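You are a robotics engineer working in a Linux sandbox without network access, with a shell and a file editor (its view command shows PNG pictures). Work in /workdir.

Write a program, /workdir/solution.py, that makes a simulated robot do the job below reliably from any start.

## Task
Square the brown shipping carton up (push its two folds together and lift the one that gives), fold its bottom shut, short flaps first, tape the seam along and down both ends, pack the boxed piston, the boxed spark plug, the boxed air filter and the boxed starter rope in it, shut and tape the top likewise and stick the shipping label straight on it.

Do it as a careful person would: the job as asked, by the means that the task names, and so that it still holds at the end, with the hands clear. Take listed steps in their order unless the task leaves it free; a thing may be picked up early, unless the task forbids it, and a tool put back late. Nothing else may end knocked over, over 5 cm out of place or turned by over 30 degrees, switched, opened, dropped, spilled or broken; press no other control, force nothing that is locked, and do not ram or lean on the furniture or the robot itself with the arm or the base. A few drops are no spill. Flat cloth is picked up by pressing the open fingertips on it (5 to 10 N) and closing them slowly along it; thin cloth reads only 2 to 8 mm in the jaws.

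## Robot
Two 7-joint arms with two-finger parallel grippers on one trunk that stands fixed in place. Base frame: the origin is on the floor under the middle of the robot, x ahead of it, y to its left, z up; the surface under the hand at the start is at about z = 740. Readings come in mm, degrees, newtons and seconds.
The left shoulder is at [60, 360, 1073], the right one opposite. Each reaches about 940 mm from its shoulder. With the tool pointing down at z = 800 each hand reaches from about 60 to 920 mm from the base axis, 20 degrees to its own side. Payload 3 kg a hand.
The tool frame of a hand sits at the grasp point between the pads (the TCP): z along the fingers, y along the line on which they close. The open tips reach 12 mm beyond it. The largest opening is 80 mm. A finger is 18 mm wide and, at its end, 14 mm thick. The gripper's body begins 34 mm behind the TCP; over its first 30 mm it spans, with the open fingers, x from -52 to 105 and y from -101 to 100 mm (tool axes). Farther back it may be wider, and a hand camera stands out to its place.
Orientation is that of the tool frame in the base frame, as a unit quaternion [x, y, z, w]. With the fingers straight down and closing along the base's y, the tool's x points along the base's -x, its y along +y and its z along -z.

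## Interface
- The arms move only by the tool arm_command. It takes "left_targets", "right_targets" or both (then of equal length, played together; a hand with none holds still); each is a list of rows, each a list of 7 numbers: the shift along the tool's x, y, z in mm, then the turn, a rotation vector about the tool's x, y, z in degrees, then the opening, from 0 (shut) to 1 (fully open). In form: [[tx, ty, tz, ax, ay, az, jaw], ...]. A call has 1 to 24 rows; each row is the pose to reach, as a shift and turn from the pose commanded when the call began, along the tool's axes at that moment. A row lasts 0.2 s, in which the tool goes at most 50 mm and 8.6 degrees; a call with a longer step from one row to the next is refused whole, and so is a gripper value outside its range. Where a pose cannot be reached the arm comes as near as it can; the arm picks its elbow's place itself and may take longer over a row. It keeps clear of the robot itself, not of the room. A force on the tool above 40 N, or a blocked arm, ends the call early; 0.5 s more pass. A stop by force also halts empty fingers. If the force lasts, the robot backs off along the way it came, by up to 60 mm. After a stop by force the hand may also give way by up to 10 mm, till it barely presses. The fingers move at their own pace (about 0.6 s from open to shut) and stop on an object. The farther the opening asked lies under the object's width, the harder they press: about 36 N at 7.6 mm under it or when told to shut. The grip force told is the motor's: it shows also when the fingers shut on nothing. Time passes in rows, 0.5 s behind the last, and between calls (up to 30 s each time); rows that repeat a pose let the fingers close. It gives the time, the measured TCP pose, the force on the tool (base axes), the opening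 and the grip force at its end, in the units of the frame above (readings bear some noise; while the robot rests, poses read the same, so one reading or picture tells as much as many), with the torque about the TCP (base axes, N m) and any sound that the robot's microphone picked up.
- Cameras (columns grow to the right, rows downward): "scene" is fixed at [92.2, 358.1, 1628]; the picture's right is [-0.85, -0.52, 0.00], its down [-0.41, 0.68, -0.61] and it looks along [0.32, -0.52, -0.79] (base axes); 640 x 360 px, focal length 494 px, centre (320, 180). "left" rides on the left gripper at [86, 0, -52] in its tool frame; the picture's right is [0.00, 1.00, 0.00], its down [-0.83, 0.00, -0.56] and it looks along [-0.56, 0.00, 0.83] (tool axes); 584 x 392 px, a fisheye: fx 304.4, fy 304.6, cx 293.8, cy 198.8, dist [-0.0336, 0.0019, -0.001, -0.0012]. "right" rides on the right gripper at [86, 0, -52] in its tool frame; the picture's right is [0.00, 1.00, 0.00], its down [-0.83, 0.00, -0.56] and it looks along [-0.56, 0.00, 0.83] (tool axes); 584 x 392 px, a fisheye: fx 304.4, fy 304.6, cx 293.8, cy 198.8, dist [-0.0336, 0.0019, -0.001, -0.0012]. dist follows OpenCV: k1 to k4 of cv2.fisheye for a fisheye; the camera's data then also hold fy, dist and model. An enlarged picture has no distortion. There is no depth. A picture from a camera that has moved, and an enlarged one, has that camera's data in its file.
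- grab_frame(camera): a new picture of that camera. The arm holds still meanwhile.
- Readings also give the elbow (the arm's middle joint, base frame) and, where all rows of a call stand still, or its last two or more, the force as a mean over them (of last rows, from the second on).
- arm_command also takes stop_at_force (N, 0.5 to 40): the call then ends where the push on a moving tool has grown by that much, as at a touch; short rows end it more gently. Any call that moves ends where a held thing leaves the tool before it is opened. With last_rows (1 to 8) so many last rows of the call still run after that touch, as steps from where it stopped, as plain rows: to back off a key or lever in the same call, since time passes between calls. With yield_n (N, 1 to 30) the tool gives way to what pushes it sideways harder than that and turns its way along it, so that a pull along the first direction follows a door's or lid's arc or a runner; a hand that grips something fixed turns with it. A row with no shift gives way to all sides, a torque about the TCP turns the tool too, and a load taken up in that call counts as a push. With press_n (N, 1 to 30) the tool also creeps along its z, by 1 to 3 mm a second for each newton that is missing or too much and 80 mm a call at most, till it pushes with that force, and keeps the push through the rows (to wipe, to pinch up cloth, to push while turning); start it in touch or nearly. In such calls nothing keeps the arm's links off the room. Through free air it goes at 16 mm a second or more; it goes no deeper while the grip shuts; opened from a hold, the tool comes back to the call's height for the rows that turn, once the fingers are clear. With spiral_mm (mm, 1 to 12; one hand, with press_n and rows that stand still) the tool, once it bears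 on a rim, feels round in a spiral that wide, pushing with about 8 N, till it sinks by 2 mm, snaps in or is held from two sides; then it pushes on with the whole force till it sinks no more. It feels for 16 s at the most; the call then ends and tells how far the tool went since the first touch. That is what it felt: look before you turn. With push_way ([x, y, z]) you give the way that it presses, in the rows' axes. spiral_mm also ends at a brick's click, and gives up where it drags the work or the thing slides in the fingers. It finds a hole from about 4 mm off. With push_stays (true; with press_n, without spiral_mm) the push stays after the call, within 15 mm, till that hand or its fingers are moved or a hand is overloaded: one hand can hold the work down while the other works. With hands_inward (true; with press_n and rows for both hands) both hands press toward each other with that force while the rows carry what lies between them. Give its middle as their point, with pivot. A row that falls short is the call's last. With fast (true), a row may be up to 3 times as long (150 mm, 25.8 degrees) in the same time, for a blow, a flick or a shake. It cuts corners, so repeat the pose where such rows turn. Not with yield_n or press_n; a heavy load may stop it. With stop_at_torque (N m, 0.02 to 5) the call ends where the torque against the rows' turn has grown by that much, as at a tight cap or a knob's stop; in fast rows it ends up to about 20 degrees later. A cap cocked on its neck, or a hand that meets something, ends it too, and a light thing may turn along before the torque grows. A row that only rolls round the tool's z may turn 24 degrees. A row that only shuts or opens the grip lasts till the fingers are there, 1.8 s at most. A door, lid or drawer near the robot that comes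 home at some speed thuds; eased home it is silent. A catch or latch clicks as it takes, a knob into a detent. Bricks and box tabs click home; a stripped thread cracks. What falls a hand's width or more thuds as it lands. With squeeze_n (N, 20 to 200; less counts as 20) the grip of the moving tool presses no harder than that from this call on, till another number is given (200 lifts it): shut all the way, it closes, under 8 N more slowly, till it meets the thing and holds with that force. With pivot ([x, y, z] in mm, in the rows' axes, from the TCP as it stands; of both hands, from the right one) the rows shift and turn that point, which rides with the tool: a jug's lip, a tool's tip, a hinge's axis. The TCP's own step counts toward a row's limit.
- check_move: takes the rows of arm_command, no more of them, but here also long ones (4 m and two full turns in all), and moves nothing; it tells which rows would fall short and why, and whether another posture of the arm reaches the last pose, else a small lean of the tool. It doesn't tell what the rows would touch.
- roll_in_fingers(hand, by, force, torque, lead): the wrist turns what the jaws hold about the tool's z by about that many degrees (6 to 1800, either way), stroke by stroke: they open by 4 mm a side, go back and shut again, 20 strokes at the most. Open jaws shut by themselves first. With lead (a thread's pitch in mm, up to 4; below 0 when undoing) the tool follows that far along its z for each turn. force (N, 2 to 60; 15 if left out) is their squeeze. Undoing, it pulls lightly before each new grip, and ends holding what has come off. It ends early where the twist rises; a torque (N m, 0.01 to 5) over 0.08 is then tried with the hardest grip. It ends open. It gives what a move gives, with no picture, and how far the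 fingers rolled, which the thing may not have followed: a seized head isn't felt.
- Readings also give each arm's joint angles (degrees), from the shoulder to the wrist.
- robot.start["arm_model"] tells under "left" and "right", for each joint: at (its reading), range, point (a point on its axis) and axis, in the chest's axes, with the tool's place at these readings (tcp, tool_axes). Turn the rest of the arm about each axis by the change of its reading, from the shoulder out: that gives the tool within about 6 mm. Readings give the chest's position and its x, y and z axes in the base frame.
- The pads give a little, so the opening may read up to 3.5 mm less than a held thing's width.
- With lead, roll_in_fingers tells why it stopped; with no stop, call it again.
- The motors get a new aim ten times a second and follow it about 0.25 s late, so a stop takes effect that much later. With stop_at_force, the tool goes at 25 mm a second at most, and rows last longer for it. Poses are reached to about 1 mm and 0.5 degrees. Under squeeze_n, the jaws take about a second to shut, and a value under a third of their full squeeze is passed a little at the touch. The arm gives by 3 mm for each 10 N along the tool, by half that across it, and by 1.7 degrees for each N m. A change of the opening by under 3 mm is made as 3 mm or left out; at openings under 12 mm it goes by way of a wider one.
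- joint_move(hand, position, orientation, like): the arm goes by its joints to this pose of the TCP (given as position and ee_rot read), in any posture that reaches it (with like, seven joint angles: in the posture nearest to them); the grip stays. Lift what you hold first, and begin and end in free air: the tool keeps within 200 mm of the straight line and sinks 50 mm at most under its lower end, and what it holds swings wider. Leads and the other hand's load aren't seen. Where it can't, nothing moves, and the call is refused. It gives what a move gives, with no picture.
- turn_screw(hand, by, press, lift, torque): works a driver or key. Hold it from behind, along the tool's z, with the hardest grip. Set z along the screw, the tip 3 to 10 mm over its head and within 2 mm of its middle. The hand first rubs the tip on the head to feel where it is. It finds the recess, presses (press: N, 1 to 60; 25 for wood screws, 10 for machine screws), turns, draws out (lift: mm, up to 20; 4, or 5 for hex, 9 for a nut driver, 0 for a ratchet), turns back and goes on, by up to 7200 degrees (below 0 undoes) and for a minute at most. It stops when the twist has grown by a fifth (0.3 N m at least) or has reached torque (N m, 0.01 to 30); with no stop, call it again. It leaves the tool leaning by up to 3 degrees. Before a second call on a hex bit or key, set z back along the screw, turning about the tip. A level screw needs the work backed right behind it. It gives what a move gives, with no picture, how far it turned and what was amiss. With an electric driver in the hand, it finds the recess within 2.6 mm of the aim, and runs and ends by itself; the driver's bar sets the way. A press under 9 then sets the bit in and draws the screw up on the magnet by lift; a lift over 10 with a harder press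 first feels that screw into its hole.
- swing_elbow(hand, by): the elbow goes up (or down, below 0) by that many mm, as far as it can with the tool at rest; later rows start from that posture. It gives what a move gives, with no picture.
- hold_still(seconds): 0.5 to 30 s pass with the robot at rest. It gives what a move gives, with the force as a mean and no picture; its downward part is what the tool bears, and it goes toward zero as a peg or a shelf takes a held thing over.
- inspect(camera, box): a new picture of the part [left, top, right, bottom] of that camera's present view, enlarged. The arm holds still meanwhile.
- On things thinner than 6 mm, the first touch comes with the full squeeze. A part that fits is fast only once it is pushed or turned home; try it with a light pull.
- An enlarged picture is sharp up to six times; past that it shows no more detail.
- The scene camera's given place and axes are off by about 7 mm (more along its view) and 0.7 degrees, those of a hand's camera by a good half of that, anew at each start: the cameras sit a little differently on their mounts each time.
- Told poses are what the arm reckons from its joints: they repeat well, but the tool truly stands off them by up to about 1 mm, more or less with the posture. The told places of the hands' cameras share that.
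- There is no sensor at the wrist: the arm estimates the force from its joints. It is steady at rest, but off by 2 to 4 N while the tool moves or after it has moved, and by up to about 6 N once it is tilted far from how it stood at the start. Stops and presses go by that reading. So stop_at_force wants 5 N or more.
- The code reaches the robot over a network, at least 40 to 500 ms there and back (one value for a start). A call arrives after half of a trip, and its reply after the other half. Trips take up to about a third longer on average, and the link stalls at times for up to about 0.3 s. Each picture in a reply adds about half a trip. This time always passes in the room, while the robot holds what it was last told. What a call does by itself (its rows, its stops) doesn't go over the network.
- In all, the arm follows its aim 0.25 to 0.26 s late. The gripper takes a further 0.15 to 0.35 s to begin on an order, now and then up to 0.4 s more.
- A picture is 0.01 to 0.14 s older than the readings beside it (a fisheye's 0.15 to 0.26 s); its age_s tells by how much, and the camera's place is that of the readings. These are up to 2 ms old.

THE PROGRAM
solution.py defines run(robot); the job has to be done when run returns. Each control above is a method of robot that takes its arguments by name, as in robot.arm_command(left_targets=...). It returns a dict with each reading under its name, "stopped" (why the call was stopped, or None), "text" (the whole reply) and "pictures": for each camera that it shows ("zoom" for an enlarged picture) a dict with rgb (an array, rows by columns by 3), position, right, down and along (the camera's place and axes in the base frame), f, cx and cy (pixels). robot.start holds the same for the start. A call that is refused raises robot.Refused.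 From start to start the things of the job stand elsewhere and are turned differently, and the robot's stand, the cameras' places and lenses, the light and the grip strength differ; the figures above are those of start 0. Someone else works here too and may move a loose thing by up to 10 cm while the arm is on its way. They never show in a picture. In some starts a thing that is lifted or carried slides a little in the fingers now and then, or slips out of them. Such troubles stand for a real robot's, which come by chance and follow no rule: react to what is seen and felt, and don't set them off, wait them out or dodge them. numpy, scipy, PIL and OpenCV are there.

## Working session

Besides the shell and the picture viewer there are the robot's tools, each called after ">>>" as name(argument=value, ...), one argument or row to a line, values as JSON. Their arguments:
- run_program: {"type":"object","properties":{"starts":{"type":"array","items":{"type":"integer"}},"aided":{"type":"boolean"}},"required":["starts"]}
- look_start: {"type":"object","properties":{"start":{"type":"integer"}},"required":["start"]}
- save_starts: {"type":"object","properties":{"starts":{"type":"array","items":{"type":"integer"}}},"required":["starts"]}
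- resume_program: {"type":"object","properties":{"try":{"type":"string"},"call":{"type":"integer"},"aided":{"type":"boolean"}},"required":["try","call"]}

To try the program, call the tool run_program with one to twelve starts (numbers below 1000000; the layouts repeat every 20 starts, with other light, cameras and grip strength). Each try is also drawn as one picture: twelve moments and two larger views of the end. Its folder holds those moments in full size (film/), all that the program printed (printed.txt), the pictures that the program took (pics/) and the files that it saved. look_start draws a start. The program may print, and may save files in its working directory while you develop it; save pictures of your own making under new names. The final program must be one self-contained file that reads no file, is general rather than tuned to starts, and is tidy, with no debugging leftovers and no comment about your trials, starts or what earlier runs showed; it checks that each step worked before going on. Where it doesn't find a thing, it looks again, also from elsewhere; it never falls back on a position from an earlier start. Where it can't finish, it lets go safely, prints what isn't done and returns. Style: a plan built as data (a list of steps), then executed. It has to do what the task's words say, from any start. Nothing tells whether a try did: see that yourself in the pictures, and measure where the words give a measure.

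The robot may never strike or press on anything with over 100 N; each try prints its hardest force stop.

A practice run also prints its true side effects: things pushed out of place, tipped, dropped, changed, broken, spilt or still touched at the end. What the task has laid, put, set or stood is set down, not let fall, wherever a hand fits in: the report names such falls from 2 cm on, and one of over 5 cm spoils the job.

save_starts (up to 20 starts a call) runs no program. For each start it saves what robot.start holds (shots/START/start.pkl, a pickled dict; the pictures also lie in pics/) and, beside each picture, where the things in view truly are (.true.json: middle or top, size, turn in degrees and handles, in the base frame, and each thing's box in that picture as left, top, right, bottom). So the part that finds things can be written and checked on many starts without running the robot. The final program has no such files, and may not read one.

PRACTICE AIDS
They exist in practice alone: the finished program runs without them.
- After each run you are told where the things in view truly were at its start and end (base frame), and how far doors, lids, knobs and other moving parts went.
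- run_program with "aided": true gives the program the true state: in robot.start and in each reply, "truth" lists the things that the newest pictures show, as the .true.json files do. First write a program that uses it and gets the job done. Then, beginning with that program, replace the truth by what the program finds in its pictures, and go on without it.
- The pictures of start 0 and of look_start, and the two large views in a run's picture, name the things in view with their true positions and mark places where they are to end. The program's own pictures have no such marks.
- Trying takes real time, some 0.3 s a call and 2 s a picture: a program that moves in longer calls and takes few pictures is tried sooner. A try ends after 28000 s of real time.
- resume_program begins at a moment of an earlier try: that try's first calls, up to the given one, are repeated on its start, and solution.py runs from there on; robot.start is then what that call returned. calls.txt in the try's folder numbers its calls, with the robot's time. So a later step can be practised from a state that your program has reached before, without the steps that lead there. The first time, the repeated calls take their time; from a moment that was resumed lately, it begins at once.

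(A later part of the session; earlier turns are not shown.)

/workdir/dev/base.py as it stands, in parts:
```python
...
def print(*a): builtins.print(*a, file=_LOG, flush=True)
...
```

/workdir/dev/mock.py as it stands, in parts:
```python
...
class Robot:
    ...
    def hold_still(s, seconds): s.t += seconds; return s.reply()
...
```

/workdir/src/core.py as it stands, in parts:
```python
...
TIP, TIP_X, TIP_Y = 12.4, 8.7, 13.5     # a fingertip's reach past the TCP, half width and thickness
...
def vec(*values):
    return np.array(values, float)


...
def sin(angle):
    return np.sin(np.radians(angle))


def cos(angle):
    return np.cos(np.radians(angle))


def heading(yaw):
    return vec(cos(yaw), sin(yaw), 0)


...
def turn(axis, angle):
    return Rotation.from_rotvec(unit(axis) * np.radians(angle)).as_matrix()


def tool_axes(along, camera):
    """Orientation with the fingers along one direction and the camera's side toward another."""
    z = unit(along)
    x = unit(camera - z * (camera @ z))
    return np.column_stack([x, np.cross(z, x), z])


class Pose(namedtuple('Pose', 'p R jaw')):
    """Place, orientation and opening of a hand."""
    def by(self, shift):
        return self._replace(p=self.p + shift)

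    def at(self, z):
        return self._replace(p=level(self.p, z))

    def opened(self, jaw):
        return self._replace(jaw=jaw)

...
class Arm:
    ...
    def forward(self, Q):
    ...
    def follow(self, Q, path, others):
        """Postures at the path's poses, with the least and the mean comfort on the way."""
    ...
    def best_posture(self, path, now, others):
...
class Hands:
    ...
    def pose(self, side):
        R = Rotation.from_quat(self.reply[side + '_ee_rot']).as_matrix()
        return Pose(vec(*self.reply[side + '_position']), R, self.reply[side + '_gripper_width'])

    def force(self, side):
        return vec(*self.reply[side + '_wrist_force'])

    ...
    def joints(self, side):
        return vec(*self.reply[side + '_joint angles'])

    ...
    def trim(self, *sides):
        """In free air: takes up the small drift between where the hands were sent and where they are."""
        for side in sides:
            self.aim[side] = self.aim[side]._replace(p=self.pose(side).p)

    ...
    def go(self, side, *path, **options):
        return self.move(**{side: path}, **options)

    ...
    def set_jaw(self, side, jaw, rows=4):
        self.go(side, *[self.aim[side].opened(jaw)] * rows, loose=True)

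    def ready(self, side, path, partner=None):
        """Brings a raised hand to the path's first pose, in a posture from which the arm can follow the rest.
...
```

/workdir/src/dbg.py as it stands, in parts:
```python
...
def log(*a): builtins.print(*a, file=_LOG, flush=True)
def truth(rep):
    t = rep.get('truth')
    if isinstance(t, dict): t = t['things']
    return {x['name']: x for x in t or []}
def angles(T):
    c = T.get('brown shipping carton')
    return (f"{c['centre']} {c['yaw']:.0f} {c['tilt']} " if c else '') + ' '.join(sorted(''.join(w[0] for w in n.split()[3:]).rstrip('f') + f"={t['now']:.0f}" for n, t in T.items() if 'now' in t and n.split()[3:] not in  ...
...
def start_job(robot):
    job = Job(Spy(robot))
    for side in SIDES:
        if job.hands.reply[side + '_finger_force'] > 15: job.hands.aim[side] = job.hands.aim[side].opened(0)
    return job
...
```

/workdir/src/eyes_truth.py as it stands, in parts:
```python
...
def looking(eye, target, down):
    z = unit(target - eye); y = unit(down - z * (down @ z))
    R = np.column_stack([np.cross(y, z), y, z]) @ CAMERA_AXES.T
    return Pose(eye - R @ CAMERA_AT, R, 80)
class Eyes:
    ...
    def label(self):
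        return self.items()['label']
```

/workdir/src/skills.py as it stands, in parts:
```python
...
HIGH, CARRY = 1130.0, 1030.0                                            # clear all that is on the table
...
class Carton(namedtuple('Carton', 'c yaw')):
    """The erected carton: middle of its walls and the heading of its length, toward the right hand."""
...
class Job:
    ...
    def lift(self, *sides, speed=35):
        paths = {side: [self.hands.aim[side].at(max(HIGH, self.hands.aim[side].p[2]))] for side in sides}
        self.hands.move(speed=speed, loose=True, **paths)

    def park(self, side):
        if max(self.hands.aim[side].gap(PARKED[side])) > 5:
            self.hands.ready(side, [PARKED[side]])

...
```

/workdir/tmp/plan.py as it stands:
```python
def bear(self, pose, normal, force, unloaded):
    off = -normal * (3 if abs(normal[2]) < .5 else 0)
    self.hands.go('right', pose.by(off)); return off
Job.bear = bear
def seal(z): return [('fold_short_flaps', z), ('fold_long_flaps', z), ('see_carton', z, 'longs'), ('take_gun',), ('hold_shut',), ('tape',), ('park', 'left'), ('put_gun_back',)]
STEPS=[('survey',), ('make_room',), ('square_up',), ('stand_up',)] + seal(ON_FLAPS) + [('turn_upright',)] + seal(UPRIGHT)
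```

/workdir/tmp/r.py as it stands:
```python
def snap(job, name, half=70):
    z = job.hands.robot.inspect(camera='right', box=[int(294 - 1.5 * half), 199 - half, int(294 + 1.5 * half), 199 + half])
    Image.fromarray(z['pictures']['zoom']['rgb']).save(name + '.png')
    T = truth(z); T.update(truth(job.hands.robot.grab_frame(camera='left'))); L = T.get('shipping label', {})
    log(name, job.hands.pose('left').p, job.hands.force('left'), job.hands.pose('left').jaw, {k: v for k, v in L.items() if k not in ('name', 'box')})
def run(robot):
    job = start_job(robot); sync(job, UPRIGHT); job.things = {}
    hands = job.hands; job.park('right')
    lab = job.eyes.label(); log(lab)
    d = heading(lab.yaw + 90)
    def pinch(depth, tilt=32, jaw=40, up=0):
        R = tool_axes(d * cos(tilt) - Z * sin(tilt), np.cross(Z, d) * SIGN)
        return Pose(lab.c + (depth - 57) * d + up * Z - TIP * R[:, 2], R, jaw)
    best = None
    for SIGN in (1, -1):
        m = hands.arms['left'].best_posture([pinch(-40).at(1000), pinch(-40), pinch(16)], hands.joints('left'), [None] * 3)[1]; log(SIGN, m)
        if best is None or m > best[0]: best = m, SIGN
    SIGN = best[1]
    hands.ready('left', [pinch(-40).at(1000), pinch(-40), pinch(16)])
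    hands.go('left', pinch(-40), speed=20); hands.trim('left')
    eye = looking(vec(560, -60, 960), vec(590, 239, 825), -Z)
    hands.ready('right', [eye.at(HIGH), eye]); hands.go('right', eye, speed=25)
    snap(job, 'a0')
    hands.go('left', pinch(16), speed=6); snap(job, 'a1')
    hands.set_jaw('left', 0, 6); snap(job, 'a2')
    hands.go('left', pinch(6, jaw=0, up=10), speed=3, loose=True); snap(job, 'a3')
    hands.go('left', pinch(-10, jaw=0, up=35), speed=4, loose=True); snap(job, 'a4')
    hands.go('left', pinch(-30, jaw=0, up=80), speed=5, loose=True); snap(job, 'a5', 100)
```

```bash
cd /workdir && dev/lg 20 260; dev/mv 3 0.75 a0 a1 a2 a3 a4 a5
```

```text
runs/050_start3
   saw sync off [-1. -4.] -3.0 [571.0, -249.0, 792.0] -122 90 bt=90 ft=90 lt=90 rt=90 rw=89
   jm right [-26. -28.   2. 138.   1.  70. -24.]
Thing(c=array([633., 239., 815.]), yaw=-87.0, size=array([ 76., 114.,   0.]))
1 11.26669202255195
-1 11.274837017964956
   jm left [ -10.  -12.   24.  148. -137.   17. -118.]
   > the right wrist leant on something, up to 31 N
   STOP stopped in row 10 (right hand): the arm was blocked (hand on something outside); the commanded pose is now theTraceback (most recent call last):
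  File "/workdir/tmp/mont.py", line 15, in <module>
    mont(sys.argv[4:],sys.argv[1],int(sys.argv[2]),float(sys.argv[3]))
    ~~~~^^^^^^^^^^^^^^^^^^^^^^^^^^^^^^^^^^^^^^^^^^^^^^^^^^^^^^^^^^^^^^
  File "/workdir/tmp/mont.py", line 4, in mont
    ims=[Image.open(f).convert('RGB') for f in files]
         ~~~~~~~~~~^^^
    fp = builtins.open(filename, "rb")
FileNotFoundError: [Errno 2] No such file or directory: 'runs/050_start3/a0.png'
```

```bash
cd /workdir && sed -i "s/looking(vec(560, -60, 960), vec(590, 239, 825), -Z)/looking(vec(600, -40, 930), vec(590, 239, 825), Z)/; s/Image.fromarray(z\['pictures'\]\['zoom'\]\['rgb'\])/Image.fromarray(z['pictures']['zoom']['rgb'][::-1, ::-1])/" tmp/r.py && src/mk eyes_truth.py tmp/r.py
```

```text
ok
```

>>> resume_program(
  try="045_start3",
  call=477,
  aided=true,
)

```text
start 3: the program ran to its end; ended at 877 s after 28 calls; force stops 0; side effects: parcel label is still touched; picture: runs/051_start3/film.png
truly, at the start (base frame, mm): brown shipping carton middle [505.0, -54.0, 742.0], turned -82.0 degrees; boxed piston middle [410.0, 161.0, 768.0], turned -121.0 degrees; brown shipping carton inside top [461.0, -61.0, 828.0], turned -82.0 degrees; boxed spark plug middle [430.0, 283.0, 753.0], turned 68.0 degrees; boxed air filter middle [533.0, 198.0, 757.0], turned -176.0 degrees; boxed starter rope middle [553.0, 120.0, 755.0], turned 91.0 degrees; shipping label middle [633.0, 239.0, 815.0], turned -87.0 degrees; brown shipping carton back top flap middle [623.0, -209.0, 752.0], turned to 0.0 degrees (shut 90.0, open 0.0); brown shipping carton back wall middle [530.0, -222.0, 752.0], turned to 178.0 degrees (shut 90.0, open 0.0); label feeder middle [659.0, 240.0, 777.0], turned -87.0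 degrees; brown shipping carton front top flap middle [598.0, -41.0, 742.0], turned to 0.0 degrees (shut 90.0, open 0.0); brown shipping carton back bottom flap middle [437.0, -236.0, 752.0], turned to 0.0 degrees (shut 90.0, open 0.0); brown shipping carton left top flap middle [589.0, -7.0, 749.0], turned to 0.0 degrees (shut 90.0, open 0.0); brown shipping carton left wall middle [500.0, -19.0, 749.0], turned to 2.0 degrees (shut 90.0, open 0.0); brown shipping carton front bottom flap middle [413.0, -68.0, 742.0], turned to 0.0 degrees (shut 90.0, open 0.0); brown shipping carton left bottom flap middle [411.0, -32.0, 749.0], turned to 0.0 degrees (shut 90.0, open 0.0)
truly, at the end (base frame, mm): shipping label middle [577.0, 235.0, 866.0], turned -87.0 degrees; label feeder middle [659.0, 240.0, 777.0], turned -87.0 degrees; brown shipping carton left top flap middle [538.0, -137.0, 839.0], turned to 90.0 degrees (shut 90.0, open 0.0); brown shipping carton back top flap middle [459.0, -182.0, 843.0], turned to 90.3 degrees (shut 90.0, open 0.0); brown shipping carton front top flap middle [535.0, -226.0, 843.0], turned to 90.2 degrees (shut 90.0, open 0.0); brown shipping carton back wall middle [423.0, -159.0, 792.0], turned to 90.6 degrees (shut 90.0, open 0.0); carton leaflet middle [882.0, -72.0, 873.0], turned -97.0 degrees; brown shipping carton right top flap middle [456.0, -271.0, 839.0], turned to 90.0 degrees (shut 90.0, open 0.0)
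truly, parts that move: brown shipping carton back top flap turns from 90 (shut) to 0 (open) degrees: 0 at the start, 0 to 90.3 on the way, 90.3 at the end; brown shipping carton back wall turns from 90 (shut) to 0 (open) degrees: 178 at the start, 90.6 to 178 on the way, 90.6 at the end; brown shipping carton front top flap turns from 90 (shut) to 0 (open) degrees: 0 at the start, 0 to 90.2 on the way, 90.2 at the end; brown shipping carton back bottom flap turns from 90 (shut) to 0 (open) degrees: 0 at the start, 0 to 0 on the way, 0 at the end; brown shipping carton left top flap turns from 90 (shut) to 0 (open) degrees: 0 at the start, 0 to 90 on the way, 90 at the end; brown shipping carton left wall turns from 90 (shut) to 0 (open) degrees: 2 at the start, 2 to 89.4 on the way, 89.4 at the end; brown shipping carton front bottom flap turns from 90 (shut) to 0 (open) degrees: 0 at the start, 0 to 0 on the way, 0 at the end; brown shipping carton left bottom flap turns from 90 (shut) to 0 (open) degrees: 0 at the start, 0 to 0 on the way, 0 at the end
```

```bash
cd /workdir && dev/lg 20 260; dev/mv 3 0.75 a0 a1 a2 a3 a4 a5 2>&1 | tail -1
```

```text
runs/051_start3
   saw sync off [-1. -4.] -3.0 [571.0, -249.0, 792.0] -122 90 bt=90 ft=90 lt=90 rt=90 rw=89
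   jm right [-26. -28.   2. 138.   1.  70. -24.]
Thing(c=array([633., 239., 815.]), yaw=-87.0, size=array([ 76., 114.,   0.]))
1 11.26669202255195
-1 11.274837017964956
   jm left [ -11.  -13.   26.  148. -137.   17. -118.]
a0 [525.2 233.6 821.8] [ 0.2 -1.7  0.1] 40.0 {'centre': [633.0, 239.0, 815.0], 'size': [76.0, 114.0, 0.0], 'yaw': -87.0, 'tilt': 0, 'foot_top_z': [814.0, 816.0]}
a1 [580.8 236.4 821.6] [-1.3 -1.9 -1.6] 40.0 {'centre': [633.0, 239.0, 815.0], 'size': [76.0, 114.0, 0.0], 'yaw': -87.0, 'tilt': 0, 'foot_top_z': [814.0, 816.0]}
a2 [582.9 236.5 830.7] [-1.6  0.8 16.3] 0.7 {'centre': [635.0, 239.0, 824.0], 'size': [76.0, 114.0, 0.0], 'yaw': -87.0, 'tilt': 0, 'foot_top_z': [815.0, 833.0]}
a3 [572.8 235.8 833.3] [ 1.9 -4.   1.4] 0.4 {'centre': [621.0, 238.0, 833.0], 'size': [76.0, 114.0, 0.0], 'yaw': -87.0, 'tilt': 31, 'foot_top_z': [815.0, 852.0]}
a4 [555.4 234.7 856.6] [ 0.6 -2.4 -1.4] 0.4 {'centre': [606.0, 237.0, 837.0], 'size': [76.0, 114.0, 0.0], 'yaw': -87.0, 'tilt': 23, 'foot_top_z': [815.0, 858.0]}
a5 [536.1 233.8 902.3] [0.9 0.3 0.1] 0.4 {'centre': [577.0, 235.0, 866.0], 'size': [76.0, 114.0, 0.0], 'yaw': -87.0, 'tilt': 45, 'foot_top_z': [828.0, 904.0]}
```

View /workdir/tmp/a.png

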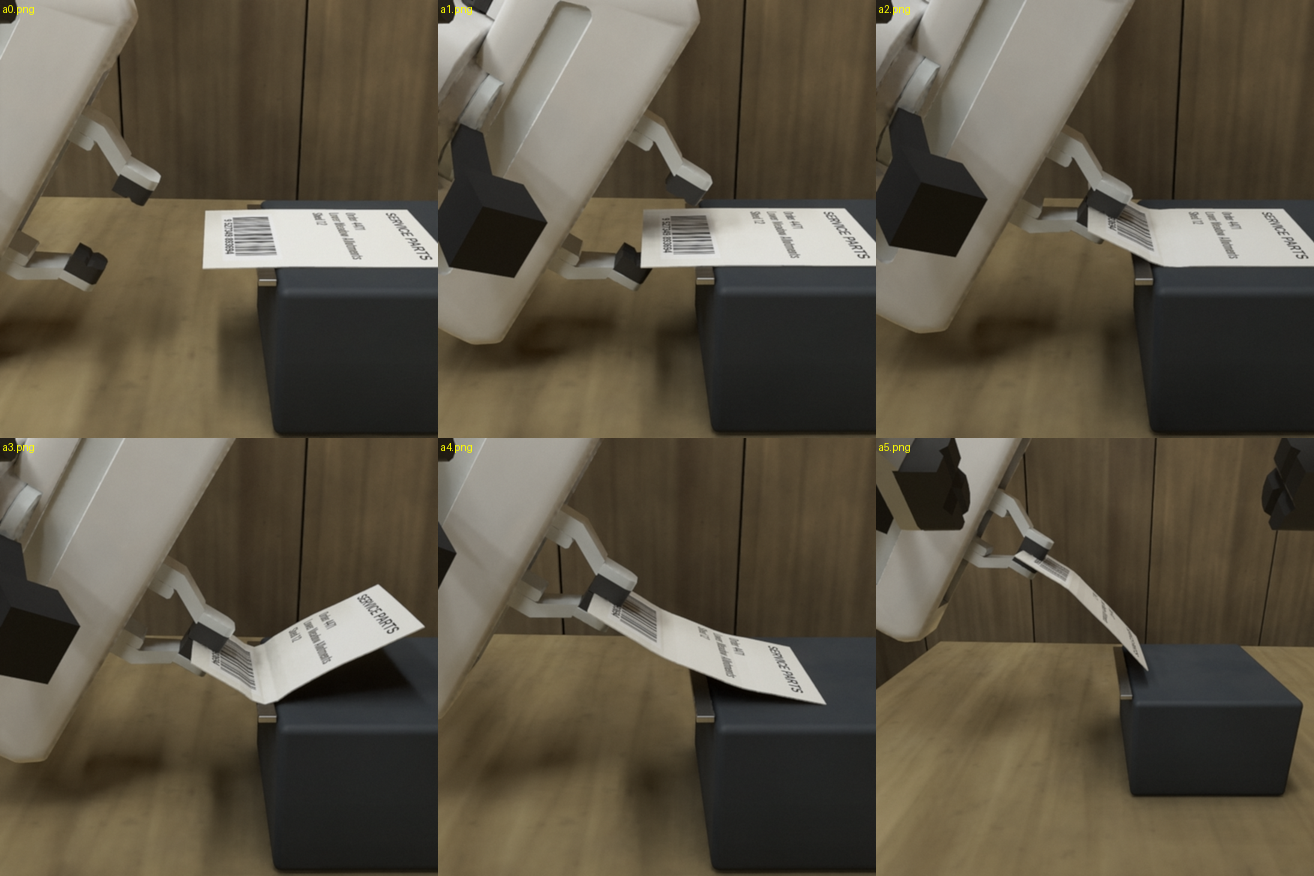

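```bash
cd /workdir && tail -1 runs/051_start3/calls.txt; cat > tmp/r.py <<'E'
def snap(job, name, at, half=60):
    rep = job.hands.robot.grab_frame(camera='scene'); pic = rep['pictures']['scene']; d = at - pic['position']; k = pic['f'] / (d @ pic['along'])
    u, v, w = pic['cx'] + k * (d @ pic['right']), pic['cy'] + k * (d @ pic['down']), 130 * k
    z = job.hands.robot.inspect(camera='right', box=[int(294 - 1.5 * half), 199 - half, int(294 + 1.5 * half), 199 + half])
    Image.fromarray(z['pictures']['zoom']['rgb'][::-1, ::-1]).save(name + '.png')
    T = truth(rep); T.update(truth(z)); L = T.get('shipping label', {}); c = job.carton
    rel = (vec(*L['centre']) - c.top) @ turn(Z, c.yaw) if L else None
    log(name, job.hands.force('left'), job.hands.pose('left').jaw, rel, L.get('yaw'), L.get('tilt'), L.get('foot_top_z'), angles(T)[:30])
def run(robot):
    job = start_job(robot); job.hands.reply = job.hands.robot.hold_still(seconds=1); job.carton = c = Carton(vec(497.5, -204, 792), 239)
    hands = job.hands; t = c.along; hands.aim['left'] = hands.aim['left'].opened(0)
    job.lift('right'); job.park('right'); job.lift('left')
    spot = c.top - 43 * c.across
    def lay(arc, tilt, up=0, jaw=0, back=0):
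        R = tool_axes(t * cos(tilt) - Z * sin(tilt), c.across * SIGN)
        hinge = spot + 57 * t + 76 * (Z * sin(arc) - t * cos(arc)) + up * Z
        return Pose(hinge - (22 + TIP + back) * R[:, 2], R, jaw)
    best = None
    for SIGN in (1, -1):
        m = hands.arms['left'].best_posture([lay(47, 35, 90), lay(47, 35), lay(0, 55)], hands.joints('left'), [None] * 3)[1]; log(SIGN, m)
        if best is None or m > best[0]: best = m, SIGN
    SIGN = -1 if hands.pose('left').R[1, 0] < 0 else 1; log('sign', SIGN)
    hands.ready('left', [lay(47, 35, 90), lay(47, 35), lay(0, 55)])
    eye = looking(spot + 170 * t + 200 * c.across + 130 * Z, spot + 30 * Z, Z)
    hands.ready('right', [eye.at(HIGH), eye]); hands.go('right', eye, speed=25)
    hands.go('left', lay(47, 35, 10), speed=10); hands.trim('left'); snap(job, 'a0', spot)
    hands.go('left', lay(47, 35, -1), lay(35, 40), speed=4, loose=True); snap(job, 'a1', spot)
    hands.go('left', lay(25, 45), lay(12, 51), speed=4, loose=True); snap(job, 'a2', spot)
    hands.go('left', lay(0, 55, 0), speed=3, loose=True); snap(job, 'a3', spot)
    hands.set_jaw('left', 16, 4); snap(job, 'a4', spot)
    hands.go('left', lay(0, 55, 0, 16, 12), lay(0, 55, 0, 16, 30), speed=3, loose=True); snap(job, 'a5', spot)
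E
src/mk eyes_truth.py tmp/r.py
```

```text
505 877.0 s grab_frame
ok
```

>>> resume_program(
  try="051_start3",
  call=505,
  aided=true,
)

```text
start 3: the program crashed; ended at 887 s after 5 calls; force stops 0; side effects: parcel label is still touched; picture: runs/052_start3/film.png
truly, at the start (base frame, mm): brown shipping carton middle [505.0, -54.0, 742.0], turned -82.0 degrees; boxed piston middle [410.0, 161.0, 768.0], turned -121.0 degrees; brown shipping carton inside top [461.0, -61.0, 828.0], turned -82.0 degrees; boxed spark plug middle [430.0, 283.0, 753.0], turned 68.0 degrees; boxed air filter middle [533.0, 198.0, 757.0], turned -176.0 degrees; boxed starter rope middle [553.0, 120.0, 755.0], turned 91.0 degrees; shipping label middle [633.0, 239.0, 815.0], turned -87.0 degrees; brown shipping carton back top flap middle [623.0, -209.0, 752.0], turned to 0.0 degrees (shut 90.0, open 0.0); brown shipping carton back wall middle [530.0, -222.0, 752.0], turned to 178.0 degrees (shut 90.0, open 0.0); label feeder middle [659.0, 240.0, 777.0], turned -87.0 degrees; brown shipping carton front top flap middle [598.0, -41.0, 742.0], turned to 0.0 degrees (shut 90.0, open 0.0); brown shipping carton back bottom flap middle [437.0, -236.0, 752.0], turned to 0.0 degrees (shut 90.0, open 0.0); brown shipping carton left top flap middle [589.0, -7.0, 749.0], turned to 0.0 degrees (shut 90.0, open 0.0); brown shipping carton left wall middle [500.0, -19.0, 749.0], turned to 2.0 degrees (shut 90.0, open 0.0); brown shipping carton front bottom flap middle [413.0, -68.0, 742.0], turned to 0.0 degrees (shut 90.0, open 0.0); brown shipping carton left bottom flap middle [411.0, -32.0, 749.0], turned to 0.0 degrees (shut 90.0, open 0.0)
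truly, at the end (base frame, mm): brown shipping carton middle [571.0, -249.0, 792.0], turned -122.0 degrees; shipping label middle [576.0, 235.0, 1094.0], turned -87.0 degrees; label feeder middle [659.0, 240.0, 777.0], turned -87.0 degrees; brown shipping carton right top flap middle [456.0, -271.0, 839.0], turned to 90.0 degrees (shut 90.0, open 0.0); red tape gun middle [545.0, -454.0, 769.0], turned 2.0 degrees; brown shipping carton right wall middle [433.0, -308.0, 792.0], turned to 89.4 degrees (shut 90.0, open 0.0); brown shipping carton front top flap middle [535.0, -226.0, 843.0], turned to 90.2 degrees (shut 90.0, open 0.0); brown shipping carton back top flap middle [459.0, -182.0, 843.0], turned to 90.3 degrees (shut 90.0, open 0.0)
truly, parts that move: brown shipping carton back top flap turns from 90 (shut) to 0 (open) degrees: 0 at the start, 0 to 90.3 on the way, 90.3 at the end; brown shipping carton back wall turns from 90 (shut) to 0 (open) degrees: 178 at the start, 90.6 to 178 on the way, 90.6 at the end; brown shipping carton front top flap turns from 90 (shut) to 0 (open) degrees: 0 at the start, 0 to 90.2 on the way, 90.2 at the end; brown shipping carton back bottom flap turns from 90 (shut) to 0 (open) degrees: 0 at the start, 0 to 0 on the way, 0 at the end; brown shipping carton left top flap turns from 90 (shut) to 0 (open) degrees: 0 at the start, 0 to 90 on the way, 90 at the end; brown shipping carton left wall turns from 90 (shut) to 0 (open) degrees: 2 at the start, 2 to 89.4 on the way, 89.4 at the end; brown shipping carton front bottom flap turns from 90 (shut) to 0 (open) degrees: 0 at the start, 0 to 0 on the way, 0 at the end; brown shipping carton left bottom flap turns from 90 (shut) to 0 (open) degrees: 0 at the start, 0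 to 0 on the way, 0 at the end
Traceback (most recent call last):
  File "solution.py", line 924, in run
    hands.ready('left', [lay(47, 35, 90), lay(47, 35), lay(0, 55)])
    ~~~~~~~~~~~^^^^^^^^^^^^^^^^^^^^^^^^^^^^^^^^^^^^^^^^^^^^^^^^^^^^
  File "solution.py", line 312, in ready
    self.reply = self.robot.joint_move(hand=side, position=path[0].p.tolist(), like=trace[0].tolist(),
                 ~~~~~~~~~~~~~~~~~~~~~^^^^^^^^^^^^^^^^^^^^^^^^^^^^^^^^^^^^^^^^^^^^^^^^^^^^^^^^^^^^^^^^
  File "solution.py", line 341, in call
    r = f(**kw); s.n += 1
Refused: it found no way there; nothing moved
```

```bash
cd /workdir && dev/lg 20 260; dev/mv 3 0.75 a0 a1 a2 a3 a4 a5 2>&1 | tail -1
```

```text
runs/052_start3
1 29.945155201707543
-1 38.312095018952476
sign -1
FileNotFoundError: [Errno 2] No such file or directory: 'runs/052_start3/a0.png'
```

View /workdir/tmp/a.png

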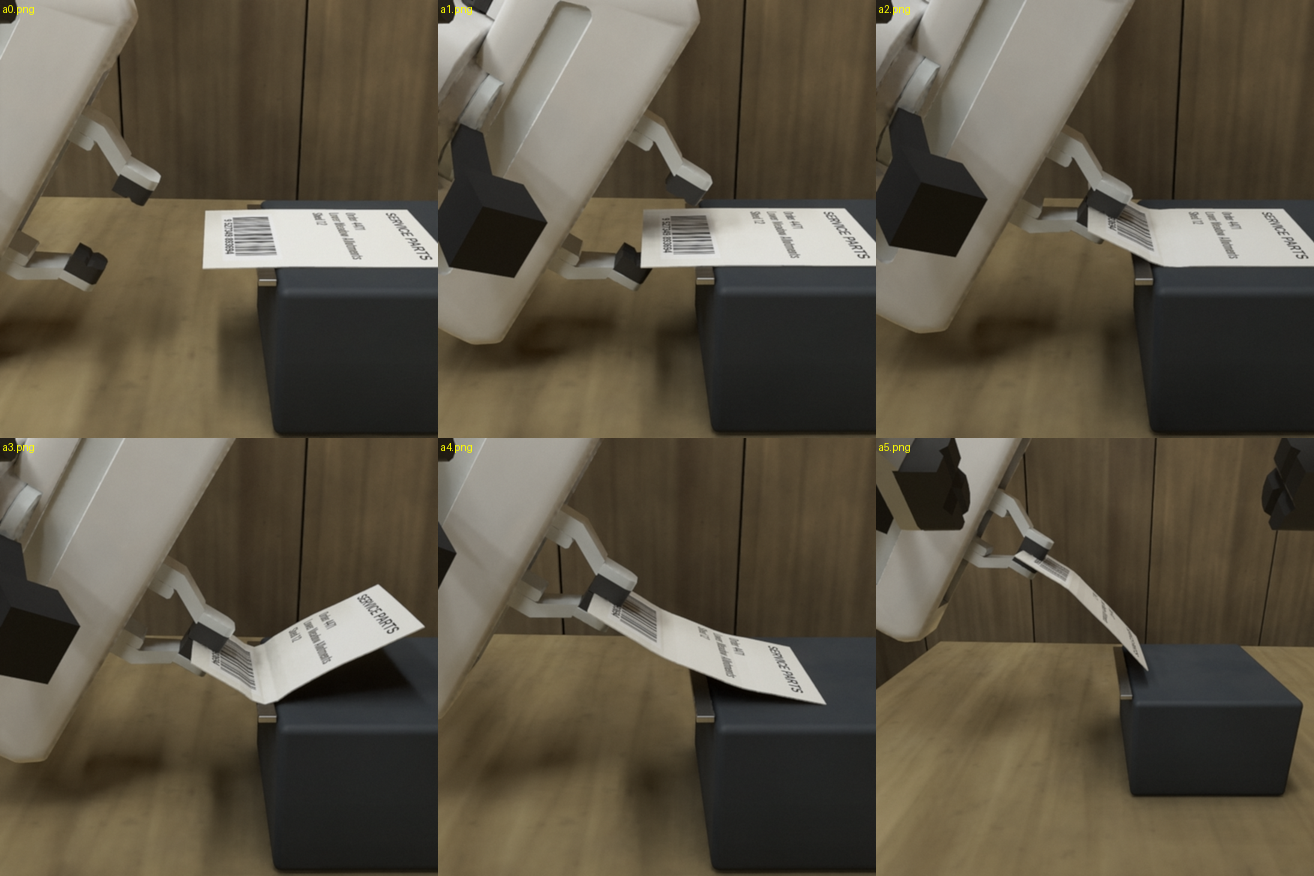

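```bash
cd /workdir && cat > tmp/s5.py <<'E'
import sys; sys.argv = sys.argv[:1]
exec(open('/workdir/dev/mock.py').read())
for n in range(20):
    r = Robot(n); arm = r.arms['left']; edge = r.T['red tape gun']['centre'][0] - 214; room = (edge - 230) / 2
    c = Carton(vec(448 + room, -200, 792), 245 - .16 * room); t = c.along; spot = c.top - 43 * c.across
    L = r.T['shipping label']; d = heading(L['yaw'] + 90); hinge = vec(*L['centre']) - 19 * d; out = []
    for tilt in (30, 38, 45):
      for SIGN in (1, -1):
        def hold(h, d, tilt, back=0):
            R = tool_axes(d * cos(tilt) - Z * sin(tilt), np.cross(Z, d) * SIGN); return Pose(h - (22 + TIP + back) * R[:, 2], R, 0)
        lay = lambda arc, tilt, up=0: hold(spot + 57 * t + 76 * (Z * sin(arc) - t * cos(arc)) + up * Z, t, tilt)
        path = [hold(hinge - 50 * d + 150 * Z, d, tilt), hold(hinge - 50 * d, d, tilt), hold(hinge, d, tilt), hold(hinge - 30 * d + 120 * Z, d, 50), lay(55, 45, 70), lay(55, 45), lay(0, 55)]
        tr, m = arm.best_posture(path, r.Q['left'], [None] * 7); out.append(f'{m:4.0f}')
    print(n, edge, L['centre'], L['yaw'], *out, flush=True)
E
OMP_NUM_THREADS=1 python3 tmp/s5.py
```

```text
0 230 [646.0, 185.0, 815.0] -99.0  -17  -19   -7   -8  -11   -7
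1 280.0 [659.0, 170.0, 815.0] -106.0  -10  -12   -3    0   -4    2
2 230.0 [567.0, 167.0, 815.0] -97.0  -34  -33  -32  -17  -35  -10
3 330 [633.0, 239.0, 815.0] -87.0  -21  -21  -13  -12  -22  -10
4 330 [710.0, 98.0, 815.0] -94.0    3  -26    4  -20    3  -10
5 230 [657.0, 142.0, 815.0] -54.0   11  -56   11  -56   11  -56
6 330.0 [703.0, 159.0, 815.0] -86.0   -0  -26    0  -29    1  -11
7 380 [770.0, 200.0, 815.0] -90.0   -4  -26   -4   -3   -4    2
8 280 [654.0, 141.0, 815.0] -59.0    9  -66    8  -66    8  -34
9 380 [796.0, 69.0, 815.0] -52.0   12 -115   12 -115   12 -115
10 280 [736.0, 59.0, 815.0] -90.0    9  -28    9  -23    9   -7
11 380 [665.0, 265.0, 815.0] -100.0   -8   -8   -7    1   -7   -2
12 330 [733.0, 150.0, 815.0] -77.0    4  -26    4  -21    4  -10
13 330 [720.0, 150.0, 815.0] -90.0   -0  -25   -0  -19    0   -8
14 380.0 [741.0, 195.0, 815.0] -64.0    2  -24    3  -16    3  -13
15 380 [760.0, 175.0, 815.0] -74.0    2  -23    2  -18    2   -8
16 280.0 [686.0, 93.0, 815.0] -66.0   11  -99   11  -33    9  -29
17 330 [706.0, 104.0, 815.0] -102.0    1  -28    0  -16    0   -8
18 380 [752.0, 130.0, 815.0] -95.0    1  -24    1  -11    0    1
19 380 [676.0, 148.0, 815.0] -105.0   -7  -14   -7   -4   -7   -3
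```

```bash
cd /workdir && cat > tmp/s6.py <<'E'
import sys; sys.argv = sys.argv[:1]
exec(open('/workdir/dev/mock.py').read())
r = Robot(3); arm = r.arms['left']; c = Carton(vec(497.5, -204, 792), 239); t = c.along; spot = c.top - 43 * c.across
def hold(h, d, tilt, SIGN):
    R = tool_axes(d * cos(tilt) - Z * sin(tilt), np.cross(Z, d) * SIGN); return Pose(h - (22 + TIP) * R[:, 2], R, 0)
lay = lambda arc, tilt, up=0: hold(spot + 57 * t + 76 * (Z * sin(arc) - t * cos(arc)) + up * Z, t, tilt, -1)
q = vec(-11, -13, 26, 148, -137, 17, -118); p, R, *_ = arm.forward(q[None]); a = Pose(p[0], R[0], 0); print(a.p, R[0][:, 0], R[0][:, 2])
b = hold(vec(614, 238, 815) - 46 * heading(3) + 80 * Z, heading(3), 32, -1).at(1130)
tr, m, _ = arm.follow(q[None], [a, b.at(900), b], [None] * 3); q = tr[0, -1]; print(q, m)
tr, m = arm.best_posture([lay(47, 35, 90), lay(47, 35), lay(0, 55)], q, [None] * 3); print(tr[0], m)
print(arm.forward(q + np.linspace(0, 1, 9)[:, None] * (tr[0] - q))[0])
for n in range(20):
    r = Robot(n); L = r.T['shipping label']; d = heading(L['yaw'] + 90); hinge = vec(*L['centre']) - 19 * d; out = []
    for tilt in (30, 40, 50):
        res = []
        for SIGN in (1, -1):
            path = [hold(hinge - 50 * d + 150 * Z, d, tilt, SIGN), hold(hinge - 50 * d, d, tilt, SIGN), hold(hinge, d, tilt, SIGN), hold(hinge - 30 * d + 150 * Z, d, tilt, SIGN)]
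            tr, m = arm.best_posture(path, r.Q['left'], [None] * 4); out.append(f'{m:4.0f}'); res.append((m, tr[2] if tr is not None else None))
    print(n, L['centre'][:2], L['yaw'], *out, max(res, key=lambda x: x[0])[1], flush=True)
E
OMP_NUM_THREADS=1 python3 tmp/s6.py
```

```text
[ 526.  230. 1004.] [ 0. -1. -0.] [ 1.  0. -1.]
[ -39.  -32.   40.  146.  -90.  -11. -163.] [-41.]
[ 38.  23.   3. 105.  64.  62. -28.] 38.312095018952476
[[ 540.  235. 1129.]
 [ 582.  210. 1179.]
 [ 614.  196. 1198.]
 [ 633.  177. 1183.]
 [ 636.  140. 1143.]
 [ 619.   83. 1094.]
 [ 582.    9. 1051.]
 [ 530.  -76. 1022.]
 [ 472. -162. 1012.]]
0 [646.0, 185.0] -99.0    0    0    3    3   -4   -4 [   0.   26.   13.  122. -142.   10. -129.]
1 [659.0, 170.0] -106.0   -8   -8    2    6   -3   -6 [ -93.  -55.  118.  126.  129.   29. -176.]
2 [567.0, 167.0] -97.0    8    8   10    9    4    4 [  30.   17.  -10.  134. -148.   12. -109.]
3 [633.0, 239.0] -87.0   11   11   11   11    3    3 [   6.   22.    4.  128. -135.   13. -126.]
4 [710.0, 98.0] -94.0   20   20   23   21   22   21 [ -23.   46.   47.  113. -114.   33.   13.]
5 [657.0, 142.0] -54.0   39   39   39   39   33   33 [ 32.  29.  -4. 118. -70.  36.  35.]
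6 [703.0, 159.0] -86.0   23   23   22   20   20   20 [ -27.   42.   47.  118. -114.   35.   20.]
7 [770.0, 200.0] -90.0   12   12   15   15   16   13 [ -26.   46.   39.  107. -111.   25.    8.]
8 [654.0, 141.0] -59.0   39   39   38   38   30   30 [  30.   28.   -3.  120.  -76.   33. -145.]
9 [796.0, 69.0] -52.0   39   39   39   39   38   36 [ 31.  52.  -3.  78. -52.  46.  15.]
10 [736.0, 59.0] -90.0   24   23   31   30   32   27 [ -14.   49.   44.  104. -107.   37.   12.]
11 [665.0, 265.0] -100.0   -8   -8    1    5    5    6 [ 79.  52. -63. 129. 130.  30.  -2.]
12 [733.0, 150.0] -77.0   30   31   23   23   25   31 [ -15.   42.   38.  111. -103.   38. -159.]
13 [720.0, 150.0] -90.0   19   19   20   17   18   18 [ -27.   44.   46.  114. -115.   32.   15.]
14 [741.0, 195.0] -64.0   39   39   32   36   22   38 [ -10.   39.   31.  109.  -94.   41. -154.]
15 [760.0, 175.0] -74.0   31   31   23   33   23   33 [ -15.   43.   36.  106. -101.   37. -161.]
16 [686.0, 93.0] -66.0   39   39   35   36   27   35 [  16.   34.   14.  111.  -83.   38. -150.]
17 [706.0, 104.0] -102.0    6    6   13   14   14   14 [ -27.   47.   49.  114. -118.   28. -173.]
18 [752.0, 130.0] -95.0   13   13   19   18   19   18 [ -22.   48.   42.  107. -112.   27.    7.]
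19 [676.0, 148.0] -105.0   -3   -3    5    5   -2    1 [ -37.   45.   52.  121. -126.   25. -172.]
```

```bash
cd /workdir && cat > tmp/s6.py <<'E'
import sys; sys.argv = sys.argv[:1]
exec(open('/workdir/dev/mock.py').read())
def hold(h, d, tilt, SIGN, psi):
    R = tool_axes(d * cos(tilt) - Z * sin(tilt), np.cross(Z, d) * SIGN); tips = h - 22 * R[:, 2]
    R = turn(Z * cos(tilt) + d * sin(tilt), psi) @ R
    return Pose(tips - TIP * R[:, 2], R, 0)
for n in range(20):
    r = Robot(n); arm = r.arms['left']; L = r.T['shipping label']; d = heading(L['yaw'] + 90); hinge = vec(*L['centre']) - 19 * d; out = []
    edge = r.T['red tape gun']['centre'][0] - 214; room = (edge - 230) / 2
    c = Carton(vec(448 + room, -200, 792), 245 - .16 * room); t = c.along; spot = c.top - 43 * c.across
    for tilt, psi in ((30, -30), (30, 20), (30, 35), (40, -30), (40, 20), (40, 35)):
        for SIGN in (1, -1):
            lay = lambda arc, tilt, up=0: hold(spot + 57 * t + 76 * (Z * sin(arc) - t * cos(arc)) + up * Z, t, tilt, SIGN, psi)
            path = [hold(hinge - 50 * d + 150 * Z, d, tilt, SIGN, psi), hold(hinge - 50 * d, d, tilt, SIGN, psi), hold(hinge, d, tilt, SIGN, psi), hold(hinge - 30 * d + 150 * Z, d, tilt, SIGN, psi)]
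            m = arm.best_posture(path, r.Q['left'], [None] * 4)[1]
            m2 = arm.best_posture([lay(47, 35, 90), lay(47, 35), lay(0, 58)], r.Q['left'], [None] * 4)[1] if n < 4 else 0
            out.append(f'{m:4.0f}' + (f'/{m2:2.0f}' if n < 4 else '   '))
    print(f'{n:2}', L['centre'][:2], f"{L['yaw']:4.0f}", *out, flush=True)
E
OMP_NUM_THREADS=1 python3 tmp/s6.py
```

```text
 0 [646.0, 185.0]  -99   -2/33   23/38   28/ 1   28/18   30/10   31/10    7/33   24/38   26/ 1   26/18   33/10   33/10
 1 [659.0, 170.0] -106   -6/30   30/39   23/ 5   23/22   31/12   31/15    4/30   30/39   20/ 5   20/22   33/12   33/15
 2 [567.0, 167.0]  -97   -5/33   12/38   18/ 1   18/18   22/10   22/10    3/33   17/38   19/ 1   19/18   24/10   24/10
 3 [633.0, 239.0]  -87   -5/26   10/39   25/13   25/22   30/ 2   30/19    4/26   17/39   27/13   27/22   32/ 2   32/19
 4 [710.0, 98.0]  -94    4       6      39      39      39      39      13      18      35      37      39      39   
 5 [657.0, 142.0]  -54   26      26      39      39      39      39      23      22      39      39      39      39   
 6 [703.0, 159.0]  -86   -2      -0      39      39      39      39      11      12      37      37      39      39   
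 7 [770.0, 200.0]  -90    6      17      36      35      39      39      17      22      30      35      39      37   
 8 [654.0, 141.0]  -59   18      18      39      39      39      39      18      18      39      39      39      39   
 9 [796.0, 69.0]  -52   31      32      16      17     -99     -99      35      35      20      20     -99     -99   
10 [736.0, 59.0]  -90   -2      -2      39      39      38      38       6      13      38      39      38      36   
11 [665.0, 265.0] -100  -12      27      18      18      28      28      -5      30      18      18      30      30   
12 [733.0, 150.0]  -77  -10     -11      39      39      38      38       5       5      39      39      38      38   
13 [720.0, 150.0]  -90    2       7      39      39      39      39      14      18      35      35      39      39   
14 [741.0, 195.0]  -64    1       1      39      39      39      39       8       9      39      39      39      39   
15 [760.0, 175.0]  -74   -8      -9      39      39      39      39       7       7      39      39      39      38   
16 [686.0, 93.0]  -66   12      12      39      39      39      39      16      16      39      39      39      39   
17 [706.0, 104.0] -102    4      22      33      33      39      39      12      22      28      28      39      39   
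18 [752.0, 130.0]  -95    7      16      36      35      39      39      17      22      30      35      39      37   
19 [676.0, 148.0] -105   -3      30      28      28      36      36       9      27      22      22      38      38   
```

```bash
cd /workdir && cat > tmp/r.py <<'E'
def snap(job, name, half=60):
    rep = job.hands.robot.grab_frame(camera='scene')
    z = job.hands.robot.inspect(camera='right', box=[int(294 - 1.5 * half), 199 - half, int(294 + 1.5 * half), 199 + half])
    Image.fromarray(z['pictures']['zoom']['rgb'][::-1, ::-1]).save(name + '.png')
    T = truth(rep); T.update(truth(z)); L = T.get('shipping label', {}); c = job.carton
    rel = (vec(*L['centre']) - c.top) @ turn(Z, c.yaw) if L else None
    log(name, job.hands.force('left'), job.hands.pose('left').jaw, rel, L.get('yaw'), L.get('tilt'), L.get('foot_top_z'), angles(T)[:30])
def hold(h, d, tilt, jaw=0, back=0):
    R = tool_axes(d * cos(tilt) - Z * sin(tilt), np.cross(d, Z)); tips = h - (22 + back) * R[:, 2]
    R = turn(Z * cos(tilt) + d * sin(tilt), 20) @ R
    return Pose(tips - TIP * R[:, 2], R, jaw)
def run(robot):
    job = start_job(robot); job.hands.reply = job.hands.robot.hold_still(seconds=1); job.carton = c = Carton(vec(497.5, -204, 792), 239)
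    hands = job.hands; t = c.along; job.park('right')
    lab = job.eyes.label(); d = heading(lab.yaw + 90); hinge = lab.c - 19 * d
    pinch = hold(hinge, d, 35, 56); before = pinch.by(-50 * d); out = pinch.opened(0).by(-30 * d + 200 * Z)
    hands.ready('left', [before.by(200 * Z), before, pinch, out])
    hands.go('left', before, speed=25); hands.trim('left'); hands.go('left', pinch, speed=8)
    hands.set_jaw('left', 0, 6); log(hands.force('left'), hands.pose('left').jaw)
    hands.go('left', pinch.opened(0).by(-15 * d + 35 * Z), speed=4, loose=True); log(hands.force('left'))
    hands.go('left', out, speed=20, loose=True)
    spot = c.top - 43 * c.across
    def lay(arc, tilt, up=0, jaw=0, back=0):
        return hold(spot + 57 * t + 76 * (Z * sin(arc) - t * cos(arc)) + up * Z, t, tilt, jaw, back)
    hands.ready('left', [lay(47, 35, 90), lay(47, 35), lay(0, 58)])
    eye = looking(spot + 170 * t + 200 * c.across + 130 * Z, spot + 30 * Z, Z)
    hands.ready('right', [eye.at(HIGH), eye]); hands.go('right', eye, speed=25)
    hands.go('left', lay(47, 35, 10), speed=10); hands.trim('left'); snap(job, 'a0')
    hands.go('left', lay(47, 35, -1), lay(35, 41), speed=4, loose=True); snap(job, 'a1')
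    hands.go('left', lay(25, 47), lay(12, 54), speed=4, loose=True); snap(job, 'a2')
    hands.go('left', lay(0, 58, 0), speed=3, loose=True); snap(job, 'a3')
    hands.set_jaw('left', 16, 4); snap(job, 'a4')
    hands.go('left', lay(0, 58, 0, 16, 12), lay(0, 58, 0, 16, 30), speed=3, loose=True); snap(job, 'a5')
E
src/mk eyes_truth.py tmp/r.py
```

```text
ok
```

>>> resume_program(
  try="045_start3",
  call=477,
  aided=true,
)

```text
start 3: the program ran to its end; ended at 893 s after 33 calls; force stops 0; side effects: none; picture: runs/053_start3/film.png
truly, at the start (base frame, mm): brown shipping carton middle [505.0, -54.0, 742.0], turned -82.0 degrees; boxed piston middle [410.0, 161.0, 768.0], turned -121.0 degrees; brown shipping carton inside top [461.0, -61.0, 828.0], turned -82.0 degrees; boxed spark plug middle [430.0, 283.0, 753.0], turned 68.0 degrees; boxed air filter middle [533.0, 198.0, 757.0], turned -176.0 degrees; boxed starter rope middle [553.0, 120.0, 755.0], turned 91.0 degrees; shipping label middle [633.0, 239.0, 815.0], turned -87.0 degrees; brown shipping carton back top flap middle [623.0, -209.0, 752.0], turned to 0.0 degrees (shut 90.0, open 0.0); brown shipping carton back wall middle [530.0, -222.0, 752.0], turned to 178.0 degrees (shut 90.0, open 0.0); label feeder middle [659.0, 240.0, 777.0], turned -87.0 degrees; brown shipping carton front top flap middle [598.0, -41.0, 742.0], turned to 0.0 degrees (shut 90.0, open 0.0); brown shipping carton back bottom flap middle [437.0, -236.0, 752.0], turned to 0.0 degrees (shut 90.0, open 0.0); brown shipping carton left top flap middle [589.0, -7.0, 749.0], turned to 0.0 degrees (shut 90.0, open 0.0); brown shipping carton left wall middle [500.0, -19.0, 749.0], turned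 to 2.0 degrees (shut 90.0, open 0.0); brown shipping carton front bottom flap middle [413.0, -68.0, 742.0], turned to 0.0 degrees (shut 90.0, open 0.0); brown shipping carton left bottom flap middle [411.0, -32.0, 749.0], turned to 0.0 degrees (shut 90.0, open 0.0)
truly, at the end (base frame, mm): brown shipping carton middle [572.0, -249.0, 792.0], turned -122.0 degrees; shipping label middle [459.0, -182.0, 845.0], turned 149.0 degrees; brown shipping carton back top flap middle [459.0, -182.0, 843.0], turned to 90.2 degrees (shut 90.0, open 0.0); brown shipping carton left top flap middle [539.0, -137.0, 839.0], turned to 89.9 degrees (shut 90.0, open 0.0); brown shipping carton front top flap middle [535.0, -226.0, 843.0], turned to 90.2 degrees (shut 90.0, open 0.0); brown shipping carton back wall middle [423.0, -159.0, 792.0], turned to 90.6 degrees (shut 90.0, open 0.0); brown shipping carton left wall middle [561.0, -100.0, 792.0], turned to 89.4 degrees (shut 90.0, open 0.0); brown shipping carton right top flap middle [456.0, -271.0, 839.0], turned to 89.9 degrees (shut 90.0, open 0.0); brown shipping carton right wall middle [433.0, -308.0, 792.0], turned to 89.4 degrees (shut 90.0, open 0.0); red tape gun middle [545.0, -454.0, 769.0], turned 2.0 degrees; carton leaflet middle [882.0, -72.0, 873.0], turned -97.0 degrees; label feeder middle [659.0, 240.0, 777.0], turned -87.0 degrees
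truly, parts that move: brown shipping carton back top flap turns from 90 (shut) to 0 (open) degrees: 0 at the start, 0 to 90.3 on the way, 90.2 at the end; brown shipping carton back wall turns from 90 (shut) to 0 (open) degrees: 178 at the start, 90.6 to 178 on the way, 90.6 at the end; brown shipping carton front top flap turns from 90 (shut) to 0 (open) degrees: 0 at the start, 0 to 90.2 on the way, 90.2 at the end; brown shipping carton back bottom flap turns from 90 (shut) to 0 (open) degrees: 0 at the start, 0 to 0 on the way, 0 at the end; brown shipping carton left top flap turns from 90 (shut) to 0 (open) degrees: 0 at the start, 0 to 90 on the way, 89.9 at the end; brown shipping carton left wall turns from 90 (shut) to 0 (open) degrees: 2 at the start, 2 to 89.4 on the way, 89.4 at the end; brown shipping carton front bottom flap turns from 90 (shut) to 0 (open) degrees: 0 at the start, 0 to 0 on the way, 0 at the end; brown shipping carton left bottom flap turns from 90 (shut) to 0 (open) degrees: 0 at the start, 0 to 0 on the way, 0 at the end
```

```bash
cd /workdir && dev/lg 20 260; dev/mv 3 0.75 a0 a1 a2 a3 a4 a5 2>&1 | tail -1
```

```text
runs/053_start3
   jm right [-26. -28.   2. 138.   1.  70. -24.]
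   jm left [  20.  -13.    3.  148.  -90.   40. -160.]
[-0.5 -0.1 -0.1] 0.4
[ 0.4 -1.8 -1.3]
   jm left [ 54.  16. -10. 117.  88.  44. -42.]
a0 [-1.   0.2 -3.7] 0.4 [ 15.7 -43.6  48.5] 149.0 47 [855.0, 934.0] [571.0, -249.0, 792.0] -122 90
a1 [-1.2  0.  -2.1] 0.4 [ 11.3 -44.   32.5] 149.0 38 [844.0, 914.0] [571.0, -249.0, 792.0] -122 90
a2 [-0.9  0.2 -1.8] 0.4 [  8.2 -44.7  21.5] 149.0 22 [844.0, 891.0] [571.0, -249.0, 792.0] -122 90
a3 [-0.9  2.1  1.1] 0.4 [  9.  -44.2  14.5] 149.0 0 [844.0, 877.0] [572.0, -249.0, 792.0] -122 90
a4 [-2.3  0.9 -0.7] 16.3 [  5.9 -44.8  12.5] 149.0 2 [845.0, 873.0] [572.0, -249.0, 792.0] -122 90
a5 [-3.4 -0.5 -2.5] 16.3 [  1.  -44.3  -1.5] 149.0 0 [845.0, 845.0] [572.0, -249.0, 792.0] -122 90
```

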